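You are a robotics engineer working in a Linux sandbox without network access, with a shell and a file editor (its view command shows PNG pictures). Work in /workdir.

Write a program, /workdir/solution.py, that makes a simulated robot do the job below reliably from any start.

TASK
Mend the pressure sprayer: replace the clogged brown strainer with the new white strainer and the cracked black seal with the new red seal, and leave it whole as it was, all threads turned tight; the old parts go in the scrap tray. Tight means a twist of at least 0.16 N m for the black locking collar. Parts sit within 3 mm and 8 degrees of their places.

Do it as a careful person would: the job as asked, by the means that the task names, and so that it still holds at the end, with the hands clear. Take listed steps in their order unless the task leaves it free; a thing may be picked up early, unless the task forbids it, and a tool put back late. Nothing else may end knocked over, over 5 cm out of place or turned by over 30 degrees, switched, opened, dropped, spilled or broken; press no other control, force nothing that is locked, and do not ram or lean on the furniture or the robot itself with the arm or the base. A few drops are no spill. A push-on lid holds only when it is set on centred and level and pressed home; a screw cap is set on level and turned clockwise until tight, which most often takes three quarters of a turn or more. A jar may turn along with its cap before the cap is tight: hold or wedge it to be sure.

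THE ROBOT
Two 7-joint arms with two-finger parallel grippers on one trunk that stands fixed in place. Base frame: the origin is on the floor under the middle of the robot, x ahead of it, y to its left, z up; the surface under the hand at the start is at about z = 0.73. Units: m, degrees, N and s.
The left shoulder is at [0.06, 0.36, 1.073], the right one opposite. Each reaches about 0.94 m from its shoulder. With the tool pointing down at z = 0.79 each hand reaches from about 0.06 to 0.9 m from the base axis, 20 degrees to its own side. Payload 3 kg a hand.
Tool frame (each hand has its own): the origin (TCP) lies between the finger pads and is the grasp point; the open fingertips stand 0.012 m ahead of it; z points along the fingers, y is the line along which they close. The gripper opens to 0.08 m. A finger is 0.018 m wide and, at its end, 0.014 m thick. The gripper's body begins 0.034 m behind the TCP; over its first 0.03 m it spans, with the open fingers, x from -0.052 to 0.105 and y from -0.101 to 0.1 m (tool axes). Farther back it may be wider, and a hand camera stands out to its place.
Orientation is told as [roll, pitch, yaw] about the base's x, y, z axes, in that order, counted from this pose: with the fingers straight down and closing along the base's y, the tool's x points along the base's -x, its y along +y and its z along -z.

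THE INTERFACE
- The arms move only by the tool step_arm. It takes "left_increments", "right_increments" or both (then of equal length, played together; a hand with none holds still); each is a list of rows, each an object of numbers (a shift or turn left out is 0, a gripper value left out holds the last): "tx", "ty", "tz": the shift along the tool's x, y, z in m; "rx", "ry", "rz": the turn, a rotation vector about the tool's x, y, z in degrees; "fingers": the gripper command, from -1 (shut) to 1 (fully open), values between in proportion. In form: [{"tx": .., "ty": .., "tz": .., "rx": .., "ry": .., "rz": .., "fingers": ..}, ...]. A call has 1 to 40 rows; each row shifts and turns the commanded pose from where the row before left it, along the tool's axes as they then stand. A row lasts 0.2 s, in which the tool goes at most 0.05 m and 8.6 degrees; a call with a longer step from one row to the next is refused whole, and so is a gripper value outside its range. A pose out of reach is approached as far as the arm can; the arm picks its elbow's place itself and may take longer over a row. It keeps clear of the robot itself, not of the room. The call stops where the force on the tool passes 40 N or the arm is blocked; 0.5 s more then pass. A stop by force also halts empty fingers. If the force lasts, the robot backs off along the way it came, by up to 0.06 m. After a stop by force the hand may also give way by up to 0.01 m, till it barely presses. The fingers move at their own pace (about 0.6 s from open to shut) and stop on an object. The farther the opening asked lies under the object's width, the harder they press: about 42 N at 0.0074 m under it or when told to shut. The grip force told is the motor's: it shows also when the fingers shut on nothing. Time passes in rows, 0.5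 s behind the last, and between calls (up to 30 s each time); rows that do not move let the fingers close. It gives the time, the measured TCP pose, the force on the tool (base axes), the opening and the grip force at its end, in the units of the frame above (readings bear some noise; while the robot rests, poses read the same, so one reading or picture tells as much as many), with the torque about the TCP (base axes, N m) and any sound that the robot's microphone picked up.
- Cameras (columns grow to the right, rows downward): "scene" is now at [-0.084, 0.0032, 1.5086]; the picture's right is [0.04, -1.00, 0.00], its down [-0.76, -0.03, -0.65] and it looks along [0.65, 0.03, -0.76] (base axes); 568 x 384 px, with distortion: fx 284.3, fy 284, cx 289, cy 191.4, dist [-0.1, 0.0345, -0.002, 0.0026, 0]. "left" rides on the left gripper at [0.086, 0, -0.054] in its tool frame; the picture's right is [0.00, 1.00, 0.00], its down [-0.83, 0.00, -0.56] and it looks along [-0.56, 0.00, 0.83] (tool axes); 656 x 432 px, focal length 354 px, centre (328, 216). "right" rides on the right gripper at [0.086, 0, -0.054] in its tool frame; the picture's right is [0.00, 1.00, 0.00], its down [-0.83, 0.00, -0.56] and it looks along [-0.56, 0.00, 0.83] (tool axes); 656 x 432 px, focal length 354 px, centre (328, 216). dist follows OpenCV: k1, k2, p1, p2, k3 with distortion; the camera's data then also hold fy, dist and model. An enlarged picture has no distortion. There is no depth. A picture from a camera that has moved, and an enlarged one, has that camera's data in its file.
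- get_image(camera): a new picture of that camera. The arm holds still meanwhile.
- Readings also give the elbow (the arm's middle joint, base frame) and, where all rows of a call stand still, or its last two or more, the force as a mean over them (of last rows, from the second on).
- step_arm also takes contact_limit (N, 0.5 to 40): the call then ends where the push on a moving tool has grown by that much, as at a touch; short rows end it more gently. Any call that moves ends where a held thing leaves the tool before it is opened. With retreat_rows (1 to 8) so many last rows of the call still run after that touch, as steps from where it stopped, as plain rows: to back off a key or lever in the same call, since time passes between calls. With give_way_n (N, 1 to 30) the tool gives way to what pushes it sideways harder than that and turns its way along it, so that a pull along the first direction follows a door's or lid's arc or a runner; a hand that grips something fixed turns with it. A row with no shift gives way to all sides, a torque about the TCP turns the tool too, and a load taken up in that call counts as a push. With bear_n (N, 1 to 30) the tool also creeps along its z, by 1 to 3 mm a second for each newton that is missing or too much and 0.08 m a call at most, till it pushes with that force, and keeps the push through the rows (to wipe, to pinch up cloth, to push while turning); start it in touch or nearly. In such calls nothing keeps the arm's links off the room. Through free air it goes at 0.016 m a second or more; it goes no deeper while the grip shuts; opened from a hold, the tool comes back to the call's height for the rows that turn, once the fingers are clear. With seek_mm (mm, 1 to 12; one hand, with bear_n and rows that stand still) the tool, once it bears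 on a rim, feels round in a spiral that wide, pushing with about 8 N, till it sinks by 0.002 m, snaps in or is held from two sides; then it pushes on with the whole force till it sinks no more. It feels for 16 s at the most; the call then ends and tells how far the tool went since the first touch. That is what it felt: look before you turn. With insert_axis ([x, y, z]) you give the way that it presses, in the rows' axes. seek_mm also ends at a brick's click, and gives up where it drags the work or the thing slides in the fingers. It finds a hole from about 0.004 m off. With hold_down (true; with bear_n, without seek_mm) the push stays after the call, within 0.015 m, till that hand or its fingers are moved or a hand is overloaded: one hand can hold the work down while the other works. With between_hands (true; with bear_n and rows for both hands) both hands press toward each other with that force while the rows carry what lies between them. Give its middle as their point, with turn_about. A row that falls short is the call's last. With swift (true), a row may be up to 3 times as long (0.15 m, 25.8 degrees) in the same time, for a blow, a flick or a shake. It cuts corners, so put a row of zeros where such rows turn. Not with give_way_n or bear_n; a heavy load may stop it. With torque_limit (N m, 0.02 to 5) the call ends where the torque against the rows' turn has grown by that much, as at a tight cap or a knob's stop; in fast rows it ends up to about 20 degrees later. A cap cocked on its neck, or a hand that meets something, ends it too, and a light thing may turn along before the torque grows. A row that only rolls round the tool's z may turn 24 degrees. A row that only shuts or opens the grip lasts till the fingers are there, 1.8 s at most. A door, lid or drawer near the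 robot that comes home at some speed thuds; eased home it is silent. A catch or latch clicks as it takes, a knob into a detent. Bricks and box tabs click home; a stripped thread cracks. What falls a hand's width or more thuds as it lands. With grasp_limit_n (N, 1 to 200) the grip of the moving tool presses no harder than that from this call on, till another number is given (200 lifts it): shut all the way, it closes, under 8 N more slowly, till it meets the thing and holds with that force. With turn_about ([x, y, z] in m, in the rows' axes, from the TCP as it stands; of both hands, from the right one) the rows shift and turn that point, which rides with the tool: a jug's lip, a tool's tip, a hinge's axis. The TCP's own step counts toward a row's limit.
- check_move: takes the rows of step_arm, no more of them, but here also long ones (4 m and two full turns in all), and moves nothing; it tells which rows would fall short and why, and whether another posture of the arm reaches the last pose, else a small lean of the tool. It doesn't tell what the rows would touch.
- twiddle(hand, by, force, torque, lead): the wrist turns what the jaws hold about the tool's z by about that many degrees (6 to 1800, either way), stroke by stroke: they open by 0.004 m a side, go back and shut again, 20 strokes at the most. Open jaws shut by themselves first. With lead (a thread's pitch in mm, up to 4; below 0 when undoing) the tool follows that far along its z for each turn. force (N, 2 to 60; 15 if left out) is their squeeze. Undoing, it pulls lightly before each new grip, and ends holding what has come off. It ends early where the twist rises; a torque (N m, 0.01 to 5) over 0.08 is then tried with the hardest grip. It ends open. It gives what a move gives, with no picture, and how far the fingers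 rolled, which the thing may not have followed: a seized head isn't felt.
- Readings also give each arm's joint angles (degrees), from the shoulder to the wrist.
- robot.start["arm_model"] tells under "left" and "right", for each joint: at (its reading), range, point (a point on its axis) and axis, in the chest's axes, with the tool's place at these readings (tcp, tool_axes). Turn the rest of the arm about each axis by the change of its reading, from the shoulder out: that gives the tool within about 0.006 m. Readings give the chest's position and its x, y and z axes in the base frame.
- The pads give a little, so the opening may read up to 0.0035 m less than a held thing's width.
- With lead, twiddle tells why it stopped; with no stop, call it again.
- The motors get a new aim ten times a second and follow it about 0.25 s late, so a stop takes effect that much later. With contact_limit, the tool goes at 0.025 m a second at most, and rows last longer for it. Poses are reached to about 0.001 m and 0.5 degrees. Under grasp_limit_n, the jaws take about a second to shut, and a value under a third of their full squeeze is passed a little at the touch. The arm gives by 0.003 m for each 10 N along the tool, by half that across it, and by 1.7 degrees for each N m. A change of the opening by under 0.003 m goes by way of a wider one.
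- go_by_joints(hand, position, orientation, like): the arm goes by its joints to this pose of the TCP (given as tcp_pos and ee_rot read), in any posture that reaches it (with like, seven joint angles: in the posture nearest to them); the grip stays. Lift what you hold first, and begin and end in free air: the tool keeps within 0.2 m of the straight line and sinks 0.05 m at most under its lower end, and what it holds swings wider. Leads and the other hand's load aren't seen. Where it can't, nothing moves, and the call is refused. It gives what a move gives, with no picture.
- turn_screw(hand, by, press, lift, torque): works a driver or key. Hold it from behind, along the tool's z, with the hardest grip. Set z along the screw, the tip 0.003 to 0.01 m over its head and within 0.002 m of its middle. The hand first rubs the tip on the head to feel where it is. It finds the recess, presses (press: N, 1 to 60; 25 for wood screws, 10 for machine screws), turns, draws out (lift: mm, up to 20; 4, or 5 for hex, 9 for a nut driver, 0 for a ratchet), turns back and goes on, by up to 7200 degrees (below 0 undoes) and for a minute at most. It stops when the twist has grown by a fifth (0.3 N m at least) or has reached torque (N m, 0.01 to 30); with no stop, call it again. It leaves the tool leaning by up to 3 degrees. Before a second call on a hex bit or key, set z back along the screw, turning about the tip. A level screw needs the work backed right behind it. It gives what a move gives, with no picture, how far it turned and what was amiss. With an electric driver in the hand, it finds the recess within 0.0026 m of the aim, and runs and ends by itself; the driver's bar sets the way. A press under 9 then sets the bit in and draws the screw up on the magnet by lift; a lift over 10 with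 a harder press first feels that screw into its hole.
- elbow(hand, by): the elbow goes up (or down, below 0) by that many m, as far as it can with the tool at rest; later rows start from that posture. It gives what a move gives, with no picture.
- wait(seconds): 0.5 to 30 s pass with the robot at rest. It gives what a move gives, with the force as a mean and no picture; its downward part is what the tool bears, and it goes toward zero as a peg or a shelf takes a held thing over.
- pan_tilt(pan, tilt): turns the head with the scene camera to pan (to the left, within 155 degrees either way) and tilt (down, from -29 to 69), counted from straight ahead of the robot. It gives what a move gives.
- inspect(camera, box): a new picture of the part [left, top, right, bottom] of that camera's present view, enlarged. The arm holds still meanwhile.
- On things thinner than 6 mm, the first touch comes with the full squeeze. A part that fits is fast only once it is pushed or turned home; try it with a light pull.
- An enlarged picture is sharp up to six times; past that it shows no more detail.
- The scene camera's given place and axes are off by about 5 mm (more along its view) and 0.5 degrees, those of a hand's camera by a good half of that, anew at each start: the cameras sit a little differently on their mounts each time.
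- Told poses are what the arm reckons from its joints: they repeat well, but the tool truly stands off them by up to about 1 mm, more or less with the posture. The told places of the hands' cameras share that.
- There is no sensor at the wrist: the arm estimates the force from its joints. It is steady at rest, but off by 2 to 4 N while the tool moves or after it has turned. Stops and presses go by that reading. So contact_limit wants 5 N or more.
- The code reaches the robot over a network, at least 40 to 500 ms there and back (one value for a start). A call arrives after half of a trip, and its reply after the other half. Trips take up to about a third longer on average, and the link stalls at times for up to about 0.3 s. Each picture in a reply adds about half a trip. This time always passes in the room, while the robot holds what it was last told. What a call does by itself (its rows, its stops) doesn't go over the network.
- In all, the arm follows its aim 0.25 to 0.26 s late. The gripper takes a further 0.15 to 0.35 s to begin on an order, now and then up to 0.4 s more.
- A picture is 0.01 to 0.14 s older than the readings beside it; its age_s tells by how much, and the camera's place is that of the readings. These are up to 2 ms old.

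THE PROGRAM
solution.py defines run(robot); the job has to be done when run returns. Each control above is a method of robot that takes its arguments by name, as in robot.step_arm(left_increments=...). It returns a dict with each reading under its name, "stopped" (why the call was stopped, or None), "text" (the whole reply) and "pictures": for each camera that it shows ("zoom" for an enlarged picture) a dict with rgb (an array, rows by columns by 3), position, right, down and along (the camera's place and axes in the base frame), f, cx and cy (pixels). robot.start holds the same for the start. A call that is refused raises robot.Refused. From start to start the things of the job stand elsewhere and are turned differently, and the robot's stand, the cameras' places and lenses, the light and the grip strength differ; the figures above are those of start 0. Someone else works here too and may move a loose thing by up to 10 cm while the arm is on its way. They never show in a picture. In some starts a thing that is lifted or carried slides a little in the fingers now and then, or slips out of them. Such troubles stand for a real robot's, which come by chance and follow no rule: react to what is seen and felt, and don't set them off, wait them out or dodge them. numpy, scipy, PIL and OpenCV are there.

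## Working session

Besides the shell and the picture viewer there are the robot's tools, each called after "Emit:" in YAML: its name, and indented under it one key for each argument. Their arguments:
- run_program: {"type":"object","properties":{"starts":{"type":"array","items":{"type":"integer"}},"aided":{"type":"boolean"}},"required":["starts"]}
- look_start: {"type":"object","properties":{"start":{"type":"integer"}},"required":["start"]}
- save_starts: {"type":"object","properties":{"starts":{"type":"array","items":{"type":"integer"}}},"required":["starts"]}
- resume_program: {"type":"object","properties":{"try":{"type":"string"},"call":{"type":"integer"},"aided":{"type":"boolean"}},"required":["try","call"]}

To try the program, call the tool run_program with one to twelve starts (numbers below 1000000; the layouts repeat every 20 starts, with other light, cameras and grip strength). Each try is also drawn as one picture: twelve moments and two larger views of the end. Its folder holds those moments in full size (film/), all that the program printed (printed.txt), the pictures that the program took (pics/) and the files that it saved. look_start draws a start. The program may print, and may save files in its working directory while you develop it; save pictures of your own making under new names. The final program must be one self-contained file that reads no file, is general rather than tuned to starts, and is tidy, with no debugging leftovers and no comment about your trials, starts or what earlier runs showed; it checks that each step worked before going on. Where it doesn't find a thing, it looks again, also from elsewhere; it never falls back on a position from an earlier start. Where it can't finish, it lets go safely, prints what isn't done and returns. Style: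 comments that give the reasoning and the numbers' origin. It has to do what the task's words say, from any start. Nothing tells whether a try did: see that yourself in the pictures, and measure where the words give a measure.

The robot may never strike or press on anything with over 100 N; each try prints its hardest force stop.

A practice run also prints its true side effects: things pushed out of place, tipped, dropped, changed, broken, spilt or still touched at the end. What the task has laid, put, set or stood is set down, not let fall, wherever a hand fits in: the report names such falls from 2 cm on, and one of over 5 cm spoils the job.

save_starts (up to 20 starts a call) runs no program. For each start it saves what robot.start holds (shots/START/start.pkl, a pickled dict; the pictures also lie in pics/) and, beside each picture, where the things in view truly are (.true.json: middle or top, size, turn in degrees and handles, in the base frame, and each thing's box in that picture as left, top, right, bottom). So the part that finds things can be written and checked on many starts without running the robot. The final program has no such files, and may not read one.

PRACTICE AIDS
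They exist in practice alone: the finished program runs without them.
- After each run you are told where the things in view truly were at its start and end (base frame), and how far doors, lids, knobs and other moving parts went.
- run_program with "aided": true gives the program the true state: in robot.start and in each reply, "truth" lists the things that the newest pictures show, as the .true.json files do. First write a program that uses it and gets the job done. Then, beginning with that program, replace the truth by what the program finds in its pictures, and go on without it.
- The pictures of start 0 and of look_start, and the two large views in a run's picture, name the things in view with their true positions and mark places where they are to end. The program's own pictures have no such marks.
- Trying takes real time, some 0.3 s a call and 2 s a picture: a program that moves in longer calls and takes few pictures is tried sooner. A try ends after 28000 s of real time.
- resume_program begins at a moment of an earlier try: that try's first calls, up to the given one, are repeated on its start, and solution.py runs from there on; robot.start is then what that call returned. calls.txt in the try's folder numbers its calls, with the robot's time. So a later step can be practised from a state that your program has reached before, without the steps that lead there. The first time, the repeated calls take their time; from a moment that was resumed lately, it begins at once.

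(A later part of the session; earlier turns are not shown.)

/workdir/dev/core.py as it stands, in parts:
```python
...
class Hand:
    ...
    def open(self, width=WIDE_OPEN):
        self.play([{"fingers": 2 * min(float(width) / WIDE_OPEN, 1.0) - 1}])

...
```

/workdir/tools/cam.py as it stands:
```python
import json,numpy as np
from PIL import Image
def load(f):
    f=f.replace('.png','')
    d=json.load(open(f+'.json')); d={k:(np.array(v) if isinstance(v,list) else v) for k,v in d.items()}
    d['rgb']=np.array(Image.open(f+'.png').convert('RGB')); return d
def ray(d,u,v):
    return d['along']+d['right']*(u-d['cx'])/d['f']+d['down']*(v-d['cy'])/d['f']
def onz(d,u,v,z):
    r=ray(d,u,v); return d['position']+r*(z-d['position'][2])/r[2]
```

```bash
cd /workdir; cat src/e_bench.py
```

```text
# ---------------------------------------------------------------------------- the work place

class Bench:
    """What is known of the work place: the board with the tank, the tray and the parts."""

    def __init__(self, board, parts):
        self.board, self.parts = board, parts
        self.tray = self.leaflet = None     # the leaflet's pose is kept in the board's axes

    @property
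    def neck(self):
        """The middle of the neck's rim."""
        return Pose(self.board.at(NECK_HEIGHT))

    @property
    def stand(self):
        return Pose(self.board.to_world(STAND_PLACE))

    def seat(self, part):
        return self.neck.shifted(UP * part.seat)

    def stack(self):
        """The parts on the tank, from below."""
        return [p for p in self.parts if p.pose and apart(p.pose.foot, self.neck.foot) < 15 * MM]

    def on_board(self, points, margin=0.0):
        local, (low, high) = self.board.to_local(points)[..., :2], BOARD_CORNERS[::2, :2] * MM
        return np.all((local > low + margin) & (local < high - margin), axis=-1)

    def in_tray(self, points):
        if not self.tray:
            return np.zeros(points.shape[:-1], bool)
        return np.all(np.abs(self.tray.to_local(points)[..., :2]) < TRAY_BOXES[0, 1, :2], axis=-1)

    def floor(self, points):
        """The height of the table, the board, its boss (with 3 mm to spare) or the tray's floor under points."""
        on_boss = np.linalg.norm((self.board.to_local(points) - BOSS)[..., :2], axis=-1) < BOSS_RADIUS + 3 * MM
        return (self.board.foot[2] - BOARD_THICKNESS * ~self.on_board(points)
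                + BOSS[2] * on_boss + TRAY_BOXES[0, 1, 2] * self.in_tray(points))

    def roofed(self, points):
        """Whether any of the points would meet the handle or the wand on its way straight up."""
        return box_distance(OVERHANGS * [(1, 1, 0), (1, 1, 1)], self.board.to_local(points)) < 5 * MM

    def detour(self, start, end):
        """The places by which a way to or from the neck keeps off the handle and the wand."""
        if apart(start, self.neck.foot) > apart(end, self.neck.foot):
            return self.detour(end, start)[::-1]
        x, y, _ = self.board.to_local(end)
        if apart(start, self.neck.foot) > 0.03 or abs(y) < 0.05:
            return []
        return list(self.board.to_world(DETOUR[:2 if x < DETOUR[1, 0] else 1] * [1, np.sign(y), 1]))

    def solids(self, without=None):
        """The things that may hide a part."""
        parts = [(p.shape, p.pose) for p in self.parts if p.pose and p is not without]
        return [(TANK, self.neck), (STAND, self.stand)] + parts

    def green_in(self, view):
        """The board's colour in a view: that of the greener places where the board should be."""
        points = self.board.to_world(lattice((0.13, 0.3, 0), 0.01))
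        points = points[view.sees(points, self.solids())]
        if len(points) < 300:
            return view.green
        colours = sample(view.smooth, view.project(points))
        greenness = colours[:, 1] / (colours[:, 0] + 1)
        return np.median(colours[greenness > np.percentile(greenness, 60)], axis=0)

    def see_tray(self, view):
        """Look for the tray near where it was, or all over the board: a rim with no bare floor inside it."""
        tile, bare, found = 0.08, view.bare(), []
        shifts = lattice((tile / 2, tile / 2, 0), 3 * MM)
        inside = lattice((0.081, 0.051, 0), 0.01) + TRAY.middle
        if self.tray:
            guesses = [self.tray.turned(spin(UP, a), self.tray.foot) for a in (-5, 0, 5)]
        else:
            places = self.board.to_world(lattice((0.17, 0.33, 0), tile))
            guesses = [Pose(place, spin(UP, a)) for place in places[view.sees(places)] for a in range(0, 180, 5)]
        for guess in guesses:
            scores = match([view], TRAY, guess, shifts, 2.5 * MM)
            scores -= sample(bare, view.shifted(guess.to_world(inside), shifts)).mean(axis=1)
            found.append((scores.max(), guess.shifted(shifts[scores.argmax()])))
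        self.tray = None
        poses = [pose.turned(spin(UP, a), pose.foot) for score, pose in best_first(found)[:3] if score > 0
                 for a in range(-3, 4)]
        if poses:
            _, pose = best_match([view], TRAY, poses, lattice((4 * MM, 4 * MM, 0), MM), MM)
            fit = Fit([view], TRAY, pose, (5 * MM, 5 * MM, 0.5 * MM), (0, 0, 5), self.solids(), grade=0.6 * MM)
            if fit.share * fit.count > 0.55 * len(TRAY.lines[0]):       # over half of the whole rim
                self.tray = fit.pose
        return self.tray is not None

    def see_leaflet(self, view):
        """Find about where the leaflet stands behind the board."""
        tile = 0.08
        places = self.board.to_world(lattice((0.1, 0.25, 0), tile) + [0.25, 0, -BOARD_THICKNESS])
        guesses = [Pose(place, spin(UP, a)) for place in places for a in range(-36, 37, 2)]
        _, pose = best_match([view], LEAFLET, guesses, lattice((tile / 2, tile / 2, 0), 5 * MM), 5 * MM, self.solids())
        self.leaflet = self.board.inverse() @ pose

    def leaflet_face(self, views):
        """Points all over the leaflet, just where the views show it; none if they don't."""
        guess = self.board @ self.leaflet
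        guesses = [guess.turned(spin(UP, a), guess.foot) for a in range(-6, 7)]
        _, pose = best_match(views, LEAFLET, guesses, lattice((0.03, 0.03, 0), 3 * MM), 3 * MM, self.solids())
        fit = Fit(views, LEAFLET, pose, (5 * MM, 5 * MM, 0.5 * MM), (0, 0, 2), self.solids(), reach=4 * MM, grade=MM)
        return fit.pose.to_world(LEAFLET_FACE) if fit.share > SURE else np.empty((0, 3))

    def spot(self, view, part, attitudes):
        """Where a view may show a part at rest, as (score, pose).

        Tile by tile, each attitude is tried at the places where the part's colour shows. Bare floor
        around a find raises its score, which sets real parts apart from those printed on the leaflet.
        """
        shape, tile, found = part.shape, 0.06, []
        mask, bare = view.mask(part.colour), view.bare()
        shifts = lattice((tile / 2, tile / 2, 0), 3 * MM)
        around = np.array([spin(UP, a) @ X for a in range(0, 360, 15)]) * (shape.height / 2 + shape.radius)
        poses = [Pose(-axes @ shape.middle, axes) for axes in attitudes]
        poses = [pose.shifted(-UP * shape.lowest(pose)) for pose in poses]
        tints = np.array([pose.to_world(part.tint[::len(part.tint) // 12]) for pose in poses])
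        centres = self.board.foot + lattice((0.37, 0.61, 0), tile)
        centres[:, 2] = self.floor(centres)
        centres = np.vstack([centres, self.board.to_world(PERCHES)])
        for centre in centres[view.sees(centres)]:
            shown = sample(mask, view.shifted(centre + tints.reshape(-1, 3), shifts))
            fitting = shown.reshape(len(shifts), *tints.shape[:2]).mean(axis=2).T > 0.5
            tried = [best_match([view], shape, [pose.shifted(centre)], shifts[fits], 2 * MM)
                     for pose, fits in zip(poses, fitting) if fits.any()]
            for score, pose in best_first(tried)[:2]:
                if score > 0.2:
                    pose = Fit([view], shape, pose, 3 * MM, 5, reach=4 * MM).pose
                    score = match([view], shape, pose, np.zeros((1, 3)), MM)[0]
                    score *= min(1.0, tint_share([view], part, pose) / 0.6)
                    score *= 0.6 + 0.4 * sample(bare, view.project(pose.at(shape.height / 2) + around)).mean()
                    found.append((score, pose))
        return best_first(found)

    def see_loose(self, views, part):
        """Note where several views agree that a loose part is, with more than half of its edges."""
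        others = self.solids(part)
        guesses = (pose for attitudes in (part.attitudes[:2], part.attitudes[2:]) for view in views[:3]
                   for _, pose in self.spot(view, part, attitudes)[:2])
        for guess in itertools.chain([part.pose] if part.pose else [], guesses):
            _, guess = best_match(views, part.shape, [guess], lattice([6 * MM] * 3, 2 * MM), 1.5 * MM, others)
            fit = Fit(views, part.shape, guess, 3 * MM, 5, others, reach=3 * MM, grade=0.5 * MM)
            if min(fit.score, fit.share) > 0.55:
                part.pose = fit.pose
                return


class Room:
    """The free room around a point.

    A ray that ends on bare board or table has met nothing, and above it all is taken to be free.
    What no ray has cleared counts as filled, so solid things need not be known to be avoided.
    """

    CELL = 5 * MM
    REACH = 0.3                 # a leaning hand with its wrist

    def __init__(self, bench, views, centre, without=None):
        cells = centre + lattice((self.REACH + MM, self.REACH + MM, 0), self.CELL)
        size = (round(np.sqrt(len(cells))),) * 2
        cells[:, 2] = bench.board.foot[2]
        self.corner = cells[0]
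        # Short of the board the table ends, so no ray can clear that side; only the robot is there.
        tops = np.where(bench.board.to_local(cells)[:, 0] < BOARD_CORNERS[0, 0] * MM, 0, TALLEST)
        for view in views:
            bare = view.bare()
            for level in np.arange(0, TALLEST, 2 * self.CELL):
                unknown = np.flatnonzero(tops > level)
                points = cells[unknown] + UP * level
                tops[unknown[view.sees(points) & (sample(bare, view.project(points)) > 0.5)]] = level
        # Known things enter with their true heights; the slivers left around them are no things.
        known = [bench.board.to_world(box_points(FIXTURES, 4 * MM)), bench.leaflet_face(views)]
        known += [bench.tray.to_world(box_points(TRAY_BOXES, 4 * MM))] if bench.tray else []
        known += [pose.to_world(shape.skin(spacing=3 * MM)) for shape, pose in bench.solids(without)]
        heights = self.relief(np.vstack(known), size)
        overhangs = bench.board.to_world(box_points(OVERHANGS, 4 * MM))
        known += [overhangs] + [pose.to_world(shape.skin(spacing=3 * MM)) for shape, pose in bench.solids()]
        covered = ndimage.binary_dilation(ndimage.binary_fill_holes(self.relief(np.vstack(known), size) > -1))
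        tops = ndimage.grey_opening(np.where(covered, 0, tops.reshape(size)), 2)
        self.tops = np.maximum(tops, heights)
        filled = np.arange(0, TALLEST + 0.1, self.CELL) < self.tops[..., None] + self.CELL / 2
        filled &= self.tops[..., None] > self.CELL      # the floor itself is minded by its exact height
        index = np.round((overhangs - self.corner) / self.CELL).astype(int)
        filled[tuple(index[np.all((index >= 0) & (index < filled.shape), axis=1)].T)] = True
        filled = ndimage.binary_fill_holes(filled)
        outside, inside = (ndimage.distance_transform_edt(mask) - 0.5 * mask for mask in (~filled, filled))
        self.distance = (outside - inside) * self.CELL

    def relief(self, points, size):
        """The highest of the points in each cell, or -1."""
        index = np.round((points - self.corner)[:, :2] / self.CELL).astype(int)
        inside = np.all((index >= 0) & (index < size), axis=1)
        heights = np.full(size, -1.0)
        np.maximum.at(heights, tuple(index[inside].T), points[inside, 2] - self.corner[2])
        return heights

    def clearance(self, points):
        """The least distance from the points to anything that stands on the floor."""
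        cells = (points - self.corner).T / self.CELL
        return ndimage.map_coordinates(self.distance, cells, order=1, mode="nearest").min()
```

```bash
cd /workdir; cat tools/dbg.py | head -80; python3 - <<'EOF'
from PIL import Image, ImageDraw
import glob
names=[309,312,315,320,328,331,334,337,341,344,353,359]
W,H=426,320
S=Image.new('RGB',(W*4,H*3))
for i,n in enumerate(names):
    im=Image.open(f'/workdir/runs/035_start227/pics/{n}_zoom.png').convert('RGB'); im.thumbnail((W,H))
    ImageDraw.Draw(im).text((3,3),str(n),fill=(255,255,0))
    S.paste(im,((i%4)*W,(i//4)*H))
S.save('/tmp/a.png')
EOF
```

```text
import sys; sys.path.insert(0,'/workdir/dev'); sys.path.insert(0,'/workdir/tools')
from core import *
import pickle,json,glob,time
from cam import load
np.set_printoptions(precision=2,suppress=True,linewidth=170)
def draw(view,items,tag='',gamma=0.6,size=None,up=1):
    im=(255*(view.rgb/255)**gamma).astype('uint8').copy()
    if up!=1: im=cv2.resize(im,None,fx=up,fy=up,interpolation=cv2.INTER_CUBIC)
    for k,it in enumerate(items):
        for p in view.outline(*it)[1]:
            cv2.circle(im,tuple(np.int32(((p+.5)*up-.5)*16)),16,[(0,255,0),(255,0,255),(0,255,255),(255,255,0)][k%4],-1,cv2.LINE_AA,4)
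    if size: im=cv2.resize(im,size,interpolation=cv2.INTER_AREA)
    cv2.putText(im,tag,(4,14),0,0.45,(255,255,0))
    return im
def sheet(ims,cols,out='/tmp/a.png'):
    h=max(i.shape[0] for i in ims); w=max(i.shape[1] for i in ims)
    M=np.zeros(((len(ims)+cols-1)//cols*h,cols*w,3),'uint8')
    for k,i in enumerate(ims): M[k//cols*h:k//cols*h+i.shape[0],k%cols*w:k%cols*w+i.shape[1]]=i
    cv2.imwrite(out,M[...,::-1])
def ringres(shape,obs,reach=1*MM):
    """per outline corner / side: dr,dz (mm) that the pictures ask for. obs=[(view,pose,others)]"""
    acc={}
    for view,pose,others in obs:
        P,px,n=view.outline(shape,pose,others)
        if not len(P): continue
        m,c=view.nearest_edges(px,n,reach*view.scale(P[0]))
        L=pose.to_local(P); r=np.hypot(L[:,0],L[:,1]); out=unit(L*[1,1,0])@pose.axes.T
        J=np.einsum('ni,nij->nj',n,view.slopes(P))/view.scale(P[0]); m=m/view.scale(P[0])/MM
        for i in range(len(P)):
            d=np.hypot(*(shape.outline-[r[i],L[i,2]]).T); k=d.argmin()
            key=('ring',int(k),*np.round(shape.outline[k]/MM,1).tolist()) if d[k]<1e-6 else ('side',0,float(round(r[i]/MM,1)),0)
            acc.setdefault(key,[]).append((J[i]@out[i],J[i]@pose.up,m[i],c[i]))
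    for key in sorted(acc):
        a=np.array(acc[key]); x=np.zeros(2)
        for it in range(8):
            e=a[:,2]-a[:,:2]@x; w=a[:,3]/(1+(e/0.25)**2)**2
            x=np.linalg.solve(a[:,:2].T@(a[:,:2]*w[:,None])+np.eye(2)*.3,a[:,:2].T@(w*a[:,2]))
        print(key,'n',len(a),'dr,dz',x,'found %.2f'%np.mean((a[:,3]>.4)&(abs(e)<.3)))
def truth(s):
    T={}
    for f in glob.glob(f'/workdir/shots/{s%20}/pics/*.true.json'):
        d=json.load(open(f))
        for v in d.values():
            if isinstance(v,list):
                for t in v:
                    if isinstance(t,dict): T[t['name']]=t
    return T
import core
class Run:
    def __init__(s,n,st):
        s.d='/workdir/runs/%03d_start%d'%(n,st); s.R=pickle.load(open(s.d+'/rec.pkl','rb'))
        s.pics=sorted((f[:-4] for f in glob.glob(s.d+'/pics/*.png') if '/000_' not in f),key=lambda f:int(f.split('/')[-1].split('_')[0]))
    def view(s,v): return View(load(s.pics[v['seq']]),Pose(*v['cam']),[(Pose(*a),b,c) for a,b,c in v['blinds']],v['green'])
    def __getitem__(s,k):
        r=dict(s.R[k]); r['views']=[s.view(v) for v in r.get('views',[])]
        if 'shape' in r: r['shape']=getattr(core,r['shape']); r['others']=[(getattr(core,a),Pose(*p)) for a,p in r['others']]
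        for k in ('pose','guess','first','board','tray'):
            if r.get(k) is not None: r[k]=Pose(*r[k])
        return type('R',(),r)
    def show(s,ks,cols=3,size=(420,277)):
        sheet([draw(v,[(r.shape,r.pose,r.others)] if hasattr(r,'shape') else [],'r%d'%k,size=size) for k in ks for r in [s[k]] for v in (r.views if r.who=='room' else r.views[-1:])],cols)
def roomimg(tops,corner,pts=None,up=4):
    im=cv2.applyColorMap(np.uint8(np.clip(np.float32(tops),0,.26)/.26*255),cv2.COLORMAP_TURBO)[...,::-1]; im=np.ascontiguousarray(cv2.resize(im,None,fx=up,fy=up,interpolation=0))
    if pts is not None:
        for p in ((pts-corner)[:,:2]/.005+.5)*up: cv2.circle(im,(int(p[1]),int(p[0])),0,(255,255,255),-1)
    return np.ascontiguousarray(im[::-1,::-1])
class FR:
    Refused=Exception
    def __init__(s,n): s.start=pickle.load(open(f'/workdir/shots/{n%20}/start.pkl','rb'))
def scene_view(s):
    p=dict(FR(s).start['pictures']['scene'])
    K=np.array([[p.get('fx',p['f']),0,p['cx']-.5],[0,p.get('fy',p['f']),p['cy']-.5],[0,0,1]]); K2=K.copy(); K2[1,1]=K2[0,0]
    p['rgb']=cv2.undistort(p['rgb'],K,np.array(p['dist']),None,K2); return View(p)
def setup(n,st,k,name):
    R=Run(n,st); m=R[k]; J=Job(FR(st)); B=J.bench; B.board,B.tray=m.board,m.tray; J.left.arm.wall=J.right.arm.wall=B.board.foot[1]+WALL
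    if hasattr(m,'leaflet'): B.leaflet=Pose(*m.leaflet)
    else: B.see_leaflet(scene_view(st))
    for p,q in zip(B.parts,m.parts): p.pose=q and Pose(*q)
    p=getattr(J,name); return R,J,p,m
def limits(J,p,room,n=8):
```

View /tmp/a.png

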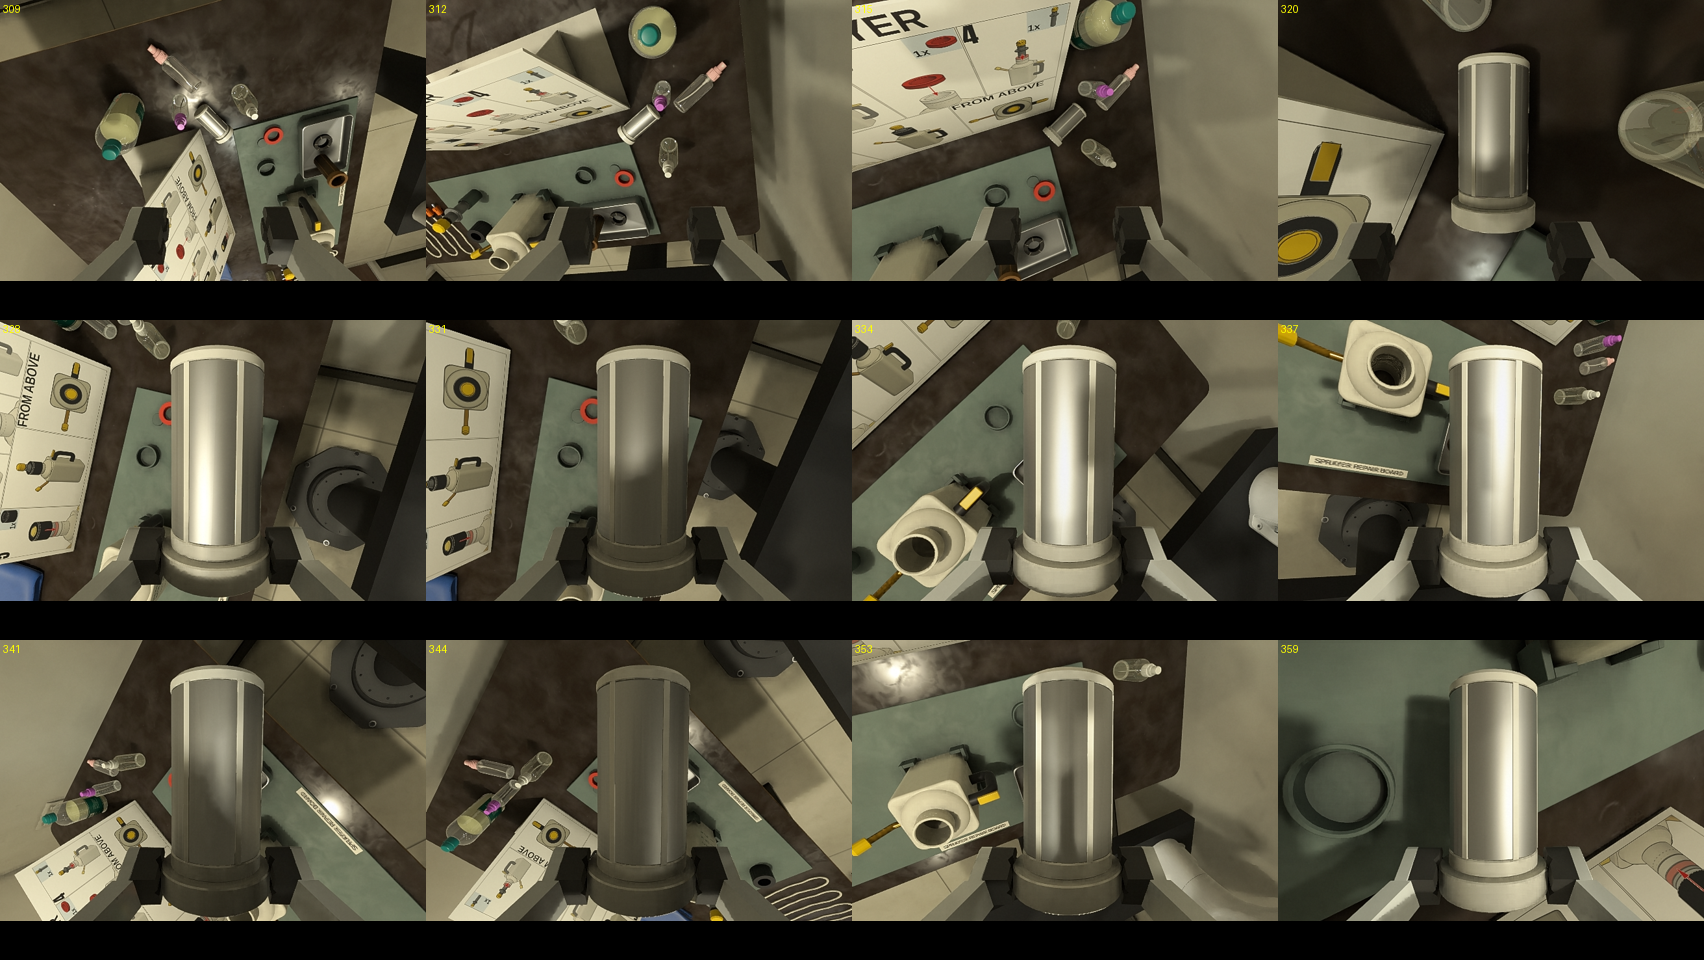

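```bash
cd /workdir; ls runs/035_start227/pics | grep png | sed -n 45,70p | tr '\n' ' '; cat src/d_hands.py | sed -n 1,409p
```

```text
213_zoom.png 217_zoom.png 225_zoom.png 228_zoom.png 230_zoom.png 240_zoom.png 242_zoom.png 246_zoom.png 250_zoom.png 253_zoom.png 256_zoom.png 259_zoom.png 265_zoom.png 278_zoom.png 283_zoom.png 286_zoom.png 289_zoom.png 293_zoom.png 296_zoom.png 299_zoom.png 302_zoom.png 305_zoom.png 309_zoom.png 312_zoom.png 315_zoom.png 320_zoom.png # ---------------------------------------------------------------------------- the robot

FINGERS_DOWN = np.diag([-1.0, 1.0, -1.0])
FINGERTIP = 12 * MM             # ahead of the TCP
PAD = 9 * MM                    # half a side of the square pads, which end at the fingertips
PALM = 34 * MM                  # behind the TCP
WIDE_OPEN = 80 * MM
PLAY = 9 * MM                   # of each open finger beside a part: three times the error of a look from afar
LEAST_PLAY = 4 * MM             # in tight places
WHOLE = 10.0                    # a picture's size that asks for the camera's whole view

# Boxes in the tool's axes: a finger, which slants outward from its pad; then body, camera, its plug and wrist.
FINGER = np.array([[(-9.5, 0, -6), (9.5, 14, 12)], [(-11, 0, -15), (11, 21, -6)], [(-11, 0, -34), (11, 25, -15)]]) * MM
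BODY = np.array([[(-23, -102, -60), (23, 102, -34)], [(-32, -102, -110), (32, 102, -60)],
                 [(23, -15, -100), (106, 15, -40)], [(-52, -22, -98), (-23, 22, -52)],
                 [(-48, -48, -260), (48, 48, -110)]]) * MM


class Trouble(Exception):
    """A step cannot be finished."""


class Mishap(Exception):
    """A try at a step went wrong, and another may work."""


def tool_axes(yaw):
    return spin(UP, yaw) @ FINGERS_DOWN


def turnings(pose):
    """A pose turned all round its own axis, in steps of 15 degrees."""
    return [Pose(pose.foot, pose.axes @ spin(UP, turn)) for turn in range(0, 360, 15)]


def grip_at(height, lean):
    """The tool's pose in a part's axes, with the pads' middle at a height; at lean 0 it comes from the top."""
    axes = spin(Y, lean) @ FINGERS_DOWN
    return Pose(UP * height - axes[:, 2] * (FINGERTIP - PAD), axes)


def top_grip(tips, lean):
    """The same, given by the height that the pads' lowest corner reaches."""
    return grip_at(tips + PAD * (np.cos(np.radians(lean)) + abs(np.sin(np.radians(lean)))), lean)


def gripped(tool, pose):
    """A part's pose in the tool's axes once the closing fingers have squared and centred it."""
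    grip = tool.inverse() @ pose
    between = grip.at(-grip.foot @ grip.up)
    return grip.turned(swing(grip.up, grip.up * (X + UP)), between).shifted(-between * Y)


def opening(radius, play=PLAY):
    """The opening that leaves so much play on each side of a part."""
    return min(2 * (radius + play), WIDE_OPEN)


def finger_boxes(width):
    """The fingers as boxes in the tool's axes."""
    finger = FINGER + Y * width / 2
    return np.vstack([finger, np.sort(finger * [1, -1, 1], axis=1)])


def hand_boxes(width):
    return np.vstack([finger_boxes(width), BODY])


@functools.lru_cache(maxsize=None)
def hand_points(width):
    return np.vstack([box_points(finger_boxes(width), 7 * MM), box_points(BODY, 15 * MM)])


def enlarge(robot, name, whole, point, size):
    """A picture `size` m high around a point of a camera's whole view; enlarged ones have no distortion."""
    limits = np.array(whole.rgb.shape[1::-1], float)
    half = np.clip(size * whole.scale(point) / limits[1], 1 / 6, 1) * limits / 2    # sharp up to six times
    middle = np.clip(whole.project(point), half, limits - half)
    box = [round(float(v)) for v in np.r_[middle - half, middle + half]]
    return robot.inspect(camera=name, box=box)["pictures"]["zoom"]


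class Head:
    """The scene camera. It is off by some 15 mm at the table, so it only tells the hands where to look."""

    def __init__(self, robot):
        self.robot = robot
        self.whole = View(robot.start["pictures"]["scene"])
        self.green = USUAL_GREEN

    def turn(self, pan, tilt):
        self.robot.pan_tilt(pan=pan, tilt=tilt)
        self.whole = View(self.robot.get_image(camera="scene")["pictures"]["scene"])

    def look(self, point, size):
        return View(enlarge(self.robot, "scene", self.whole, point, size), green=self.green)


class Arm:
    """An arm's joints, by the robot's own model.

    Left to itself the arm lets its elbow wander from move to move, as far as the wall. So for each
    long move the posture is worked out here, with the elbow straight up (the third joint at 0).
    """

    RADIUS = 52 * MM            # of the forearm
    LEAST_GAP = 28 * MM         # between elbow and wall: twice what the elbow strays from the way worked out here

    def __init__(self, start, name, tool):
        model = start["arm_model"][name]
        chest = Pose(start["chest position"], np.transpose(start["chest axes"]))
        self.first_joints, self.first_tool = np.array(model["at"]), tool
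        self.points, self.axes = chest.to_world(np.array(model["point"])), model["axis"] @ chest.axes.T
        self.stops = np.transpose(model["range"]) + [[2], [-2]]
        self.bounds = self.stops + [[4], [-4]]          # of the postures that are asked for
        self.bounds[0, 1] = -62             # with the upper arm farther back, any swing throws the elbow wide
        self.bounds[0, 3] = 40              # off the stretched elbow, where short moves need wide swings
        # Toward the wrist the forearm bends to the robot's middle, along the sixth joint's axis.
        inward = -self.axes[5] * np.sign(self.axes[5, 1] * self.points[0, 1])
        bend = np.array([(0, 0), (40, 0), (80, 0), (70, 60), (50, 120), (0, 180)]) * MM
        self.balls = self.points[5] + bend @ [inward, unit(self.points[3] - self.points[5])]
        self.wall = -np.inf                 # its y, once the board is found

    def links(self, joints):
        """How the chest and each link stand against the start."""
        turns = Rotation.from_rotvec(self.axes * (joints - self.first_joints)[:, None], degrees=True).as_matrix()
        links = [Pose(np.zeros(3))]
        for turn, point in zip(turns, self.points):
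            links.append(links[-1] @ Pose(point - turn @ point, turn))
        return links

    def forearm(self, joints):
        """The middles of the balls that make up the forearm's front half."""
        return self.links(joints)[5].to_world(self.balls)

    def wall_gap(self, links):
        """The room between the wall and the elbow, which is 0.11 m in radius."""
        return links[3].to_world(self.points[3])[1] - self.wall - 0.11

    def posture(self, pose, guess):
        """The joint angles for a tool pose with the elbow 40 mm off the wall, or None."""
        def misses(joints):         # 5 mm count as a degree, which is what it makes over a hand's length
            links = self.links(joints)
            tool = links[-1] @ self.first_tool
            return np.r_[(tool.foot - pose.foot) / (5 * MM), rotvec(tool.axes @ pose.axes.T),
                         min(self.wall_gap(links) - 0.04, 0) / (5 * MM), 0.05 * joints[2]]

        guess = np.clip(guess, *self.bounds)
        joints = guess + least_squares(lambda change: misses(guess + change), np.zeros(7), x_scale=15,
                                       bounds=self.bounds - guess, method="dogbox", max_nfev=20).x
        return joints if np.abs(misses(joints)[:-1]).max() < 0.3 and abs(joints[2]) < 35 else None

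    def follow(self, joints, poses):
        """The joints after going through close-set poses, or None if the arm would be thrown about or near the wall.

        On a straight way the arm turns its joints as little as it can; for one at its stop, the elbow swings.
        """
        for pose in poses:
            links = self.links(joints)
            tool = links[-1] @ self.first_tool
            axes = np.array([link.axes @ axis for link, axis in zip(links, self.axes)])
            levers = tool.foot - [link.to_world(point) for link, point in zip(links, self.points)]
            rates = np.c_[np.radians(np.cross(axes, levers)), axes].T
            miss = np.r_[pose.foot - tool.foot, rotvec(pose.axes @ tool.axes.T)]
            wanted = joints + np.linalg.pinv(rates) @ miss
            free = wanted == np.clip(wanted, *self.stops)
            step = np.linalg.pinv(rates * free) @ miss
            joints = joints + step
            if free.sum() < 6 or np.abs(step).max() > 20 or self.wall_gap(self.links(joints)) < self.LEAST_GAP:
                return None
        return joints


class Hand:
    """One arm with its gripper and camera.

    `aim` is the commanded pose and `pose` the measured one; `part` is what it holds, and `grip`
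    that part's pose in the tool's axes. `offset` makes up for this arm's error of reckoning.
    """

    def __init__(self, robot, name):
        self.robot, self.name = robot, name
        self.side = 1 if name == "left" else -1
        self.offset = np.zeros(3)
        self.part = self.grip = None
        self.read(robot.start)
        self.aim, self.held_width = self.pose, 0.0
        self.barred = []                    # places that the wrist could not be brought to
        self.arm = Arm(robot.start, name, self.pose)
        self.shoulder = self.arm.points[1]
        self.lens = robot.start["pictures"][name]
        self.mount = self.pose.inverse() @ camera_of(self.lens)
        self.green = USUAL_GREEN
        # Out of the other arm's way and of the scene camera's sight of the board.
        self.home = Pose(self.shoulder + [0.27, 0.01 * self.side, 0.09], tool_axes(-60 * self.side))

    def read(self, reply):
        turn = Rotation.from_euler("xyz", reply[self.name + "_ee_rot"], degrees=True).as_matrix()
        self.pose = Pose(reply[self.name + "_tcp_pos"] + self.offset, turn @ FINGERS_DOWN)
        self.width, self.joints = reply[self.name + "_gripper_width"], np.array(reply[self.name + "_joint angles"])
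        self.stopped = reply["stopped"] or ""
        return reply

    def bearing(self, point):
        """The yaw at which the camera is on the shoulder's side of a point."""
        reach = point - self.shoulder
        return np.degrees(np.arctan2(reach[1], reach[0]))

    def easy_yaw(self, point):
        """The yaw at which the last joint (-209 to 119 degrees, mirrored on the left) is mid-range."""
        return self.bearing(point) - 45 * self.side

    def angles(self, pose):
        """A pose's tilt and yaw, counted so that no way between two poses crosses the last joint's stop."""
        tilt = swing(-UP, pose.up)
        easy = self.easy_yaw(pose.foot)
        yaw = rotvec(tilt.T @ pose.axes @ FINGERS_DOWN)[2]
        return np.r_[rotvec(tilt)[:2], (yaw - easy + 180) % 360 - 180 + easy]

    def between(self, start, goal, share):
        """The pose at a share of the straight way from one pose to another."""
        *tilt, yaw = (1 - share) * self.angles(start) + share * self.angles(goal)
        tilt = Rotation.from_rotvec([*tilt, 0], degrees=True).as_matrix()
        return Pose((1 - share) * start.foot + share * goal.foot, tilt @ tool_axes(yaw))

    def twist(self, pose):
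        """About how far the last joint is from mid-range at a pose."""
        return abs(self.angles(pose)[2] - self.easy_yaw(pose.foot))

    def roll_to(self, pose):
        return abs(self.angles(pose)[2] - self.angles(self.aim)[2])

    def wrist(self, pose):
        """The wrist's middle: by the arm's model 0.207 m behind the TCP and 0.088 m to the shoulder's side."""
        behind = pose.at(-0.207)
        inward = self.shoulder - behind
        return behind + 0.088 * unit(inward - pose.up * (inward @ pose.up))

    def may_reach(self, pose):
        """A quick guess whether the hand can come down to a pose.

        Upper arm and forearm span 0.21 to 0.72 m, and the last joint has 164 degrees each way.
        """
        span = self.wrist(pose) - self.shoulder
        least = at_height(span, max(span[2], 0))        # on its way down the wrist passes the shoulder
        return np.linalg.norm(least) > 0.24 and np.linalg.norm(span) < 0.705 and self.twist(pose) < 145

    def posture(self, pose):
        """The joints for a pose, sought from those of a hand that points down; the left arm's are mirrored."""
        bearing, yaw = -self.side * self.bearing(pose.foot), -self.side * self.angles(pose)[2]
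        return self.arm.posture(pose, [bearing, 0, 0, 110, 0, 70, bearing - yaw])

    def follow(self, joints, poses):
        """The joints after going straight from pose to pose, or None."""
        return self.arm.follow(joints, (self.between(start, goal, share)
                                        for start, goal in zip(poses, poses[1:]) for share in np.linspace(0, 1, 25)))

    def fly(self, goal):
        """Go through free air. Where the elbow would swing to the wall, the hand goes by way of a place farther out."""
        joints = self.posture(goal)
        path = [] if joints is None else np.linspace(self.joints, joints, 9)
        if any(self.arm.wall_gap(self.arm.links(joints)) < Arm.LEAST_GAP for joints in path):
            outward = unit(at_height(self.aim.foot + goal.foot - 2 * self.shoulder, 0))
            place = at_height(self.shoulder + 0.55 * outward, self.home.foot[2])
            self.move_joints(Pose(place, tool_axes(self.easy_yaw(place))))
        self.move_joints(goal)

    def move_joints(self, goal):
        """Go by the joints, into the posture with the elbow up; straight, if that is refused."""
        joints = self.posture(goal)
        if joints is None:
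            raise Mishap(f"the {self.name} arm does not reach that far")
        orientation = Rotation.from_matrix(goal.axes @ FINGERS_DOWN).as_euler("xyz", degrees=True)
        try:
            self.read(self.robot.go_by_joints(hand=self.name, position=(goal.foot - self.offset).tolist(),
                                              orientation=orientation.tolist(), like=joints.tolist()))
            arrived = not self.stopped
            self.aim = goal if arrived else self.pose
            self.mind_part()
        except self.robot.Refused:
            arrived = self.move(goal)
        if not arrived:
            self.barred.append(self.wrist(goal))
            raise Mishap(f"the {self.name} arm was held up on its way")

    def rows(self, poses, pace, turn=8.4, roll=20):
        """The rows from the aim through the poses, each of `pace` m and `turn` (rolling: `roll`) degrees at most.

        The robot takes up to 0.05 m and 8.6 degrees in a row, or 24 degrees of a mere roll.
        """
        rows, last = [], self.aim
        for goal in poses:
            start, way, change = last, goal.foot - last.foot, self.angles(goal) - self.angles(last)
            only_rolls = np.allclose(np.r_[change[:2], np.cross(way, goal.up)], 0) and np.linalg.norm(way) < PITCH
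            turned = np.linalg.norm(change[:2]) + abs(change[2])
            count = int(np.ceil(max(np.linalg.norm(way) / pace, turned / (roll if only_rolls else turn)) - 1e-6))
            for share in np.arange(1, count + 1) / max(count, 1):
                pose = self.between(start, goal, share)
                step = last.inverse() @ pose
                numbers = np.round(np.r_[step.foot, rotvec(step.axes)], 7).tolist()
                rows.append(dict(zip(("tx", "ty", "tz", "rx", "ry", "rz"), numbers)))
                last = pose
        return rows

    def play(self, rows, **options):
        """Run rows; False if they were stopped or fell short."""
        for first in range(0, len(rows), 40):
            increments = {self.name + "_increments": rows[first:first + 40]}
            try:
                reply = self.read(self.robot.step_arm(**increments, **options))
            except self.robot.Refused as refusal:
                raise Mishap(f"a move of the {self.name} hand was refused") from refusal
            if self.stopped or "out of reach" in reply["text"]:
                return False
        return True

    def move(self, *poses, pace=0.045, roll=20, **options):
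        """Go straight from pose to pose; False if the hand did not get there."""
        start = self.aim
        arrived = self.play(self.rows(poses, pace, roll=roll), **options)
        self.aim = poses[-1] if arrived else self.pose
        if not arrived and "blocked" in self.stopped:
            self.barred.append(self.wrist(poses[-1]))
        if not arrived and "row's line" in self.stopped:        # a touch leaves the aim on its line
            way = unit(poses[-1].foot - start.foot)
            self.aim = start.shifted(way * (way @ (self.pose.foot - start.foot)))
        self.mind_part()
        return arrived

    def go(self, *poses, **options):
        """A move that has to arrive."""
        if not self.move(*poses, **options):
            raise Mishap(f"the {self.name} hand was held up on its way")

    def feel(self, way, limit=8, slow=6 * MM):
        """Shift until a touch; gives the length left over. The last `slow` m go at 10 mm a second.

        The limit in N is about twice the error of the force reading on the move.
        """
        goal = self.aim.shifted(way)
        length = np.linalg.norm(way)
        if length <= slow or self.move(goal.shifted(-unit(way) * slow), pace=5 * MM, contact_limit=limit):
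            self.move(goal, pace=2 * MM, contact_limit=limit)
        return unit(way) @ (goal.foot - self.pose.foot)

    def rest(self, seconds=0.5):
        """Let the arm settle. Counting the next move from where it truly is takes out the servos' lag."""
        self.read(self.robot.wait(seconds=seconds))
        self.aim = self.pose
        self.mind_part()

    def mind_part(self):
        """Notice a slip: the robot tells of it, or the fingers have closed by more than a flange's step of 9 mm.

        They then open, as they may have closed on something else.
        """
        if self.part and ("left the tool" in self.stopped or self.width < self.held_width - 12 * MM):
            part, self.part = self.part, None
            part.lost_at = self.pose.foot
            self.open(self.held_width + 6 * MM)
            raise Mishap(f"the {part.name} slipped out of the fingers")

    def open(self, width=WIDE_OPEN):
        self.play([{"fingers": 2 * min(float(width) / WIDE_OPEN, 1.0) - 1}])

    def shut(self, radius, squeeze=25):
        """Close the fingers; False unless they stop at that radius (the pads give up to 3.5 mm).

        The squeeze in N spares the thin plastic, and still holds against the push of a touch.
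        """
        self.play([{"fingers": -1}], grasp_limit_n=squeeze)
        return -4 * MM < self.width - 2 * radius < 3 * MM

    def hold(self, part, pose):
        """Note that the fingers hold a part, which is at that pose now."""
        self.part, self.grip, self.held_width = part, gripped(self.pose, pose), self.width
        part.pose, part.taken = None, True

    def release(self, play=7 * MM):
        """Let go of the part where it is."""
        self.part.pose, self.part = self.pose @ self.grip, None
        self.open(self.width + 2 * play)

    def resting(self, axes, spot):
        """The tool's pose nearest to `axes` in which the held part would rest on a spot."""
        shape, up = self.part.shape, axes @ self.grip.up
        axes = swing(up, max(self.part.rests, key=lambda rest: rest @ up)) @ axes
        held = Pose(np.zeros(3), axes) @ self.grip
        lowest = min(shape.lowest(held), lowest_corner(hand_boxes(self.width), axes))
        return Pose(spot - at_height(held.to_world(shape.middle), lowest), axes)

    def look(self, point, size):
        """An enlarged view around a point. The camera is placed by the tool's pose and the calibrated mount."""
        self.rest()
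        camera = self.pose @ self.mount
        fingers = [(self.pose, low - MM, high + MM) for low, high in finger_boxes(self.width)]
        return View(enlarge(self.robot, self.name, View(self.lens, camera), point, size), camera, fingers, self.green)

    def check_grip(self, view, others=()):
        """Measure the held part anew: it may have slid down, or pivoted between the pads."""
        shape, held = self.part.shape, self.pose @ self.grip
        poses = [held.turned(spin(self.pose.axes[:, 1], a), self.pose.foot) for a in range(-15, 16, 3)]
        shifts = lattice((8 * MM, 0, 8 * MM), MM) @ self.pose.axes.T - 5 * MM * self.pose.up * self.pose.up[2]
        _, held = best_match([view], shape, poses, shifts, 0.7 * MM, others)
        fit = Fit([view], shape, held, (2 * MM, 0.5 * MM, 2 * MM), 3, others, axes=self.pose.axes)
        if fit.share > FOUND:
            self.grip = self.pose.inverse() @ fit.pose
```

```bash
cd /workdir; sed -n 225,256p runs/035_start227/calls.txt | tr '\n' ';'; python3 - <<'EOF'
from PIL import Image, ImageDraw
import glob
names=[246,250,253,256,259,265,278,283,286]
W,H=520,345
S=Image.new('RGB',(W*3,H*3))
for i,n in enumerate(names):
    im=Image.open(f'/workdir/runs/035_start227/pics/{n}_zoom.png').convert('RGB'); im.thumbnail((W,H))
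    ImageDraw.Draw(im).text((3,3),str(n),fill=(255,255,0))
    S.paste(im,((i%3)*W,(i//3)*H))
S.save('/tmp/a.png')
EOF
```

```text
225 365.0 s step_arm;226 366.5 s go_by_joints;227 368.4 s step_arm;228 369.7 s wait;229 369.9 s inspect;230 371.2 s step_arm;231 373.5 s step_arm;232 375.4 s step_arm;233 376.5 s step_arm;234 379.1 s step_arm;235 380.7 s step_arm;236 381.6 s step_arm;237 384.6 s go_by_joints;238 387.2 s go_by_joints;239 388.4 s step_arm;240 389.6 s wait;241 389.8 s inspect;242 391.2 s step_arm;243 393.7 s go_by_joints;244 397.2 s go_by_joints;245 398.5 s wait;246 398.7 s inspect;247 403.1 s go_by_joints;248 404.3 s wait;249 404.5 s inspect;250 407.1 s go_by_joints;251 408.3 s wait;252 408.6 s inspect;253 410.8 s go_by_joints;254 412.1 s wait;255 412.3 s inspect;256 413.8 s go_by_joints;
```

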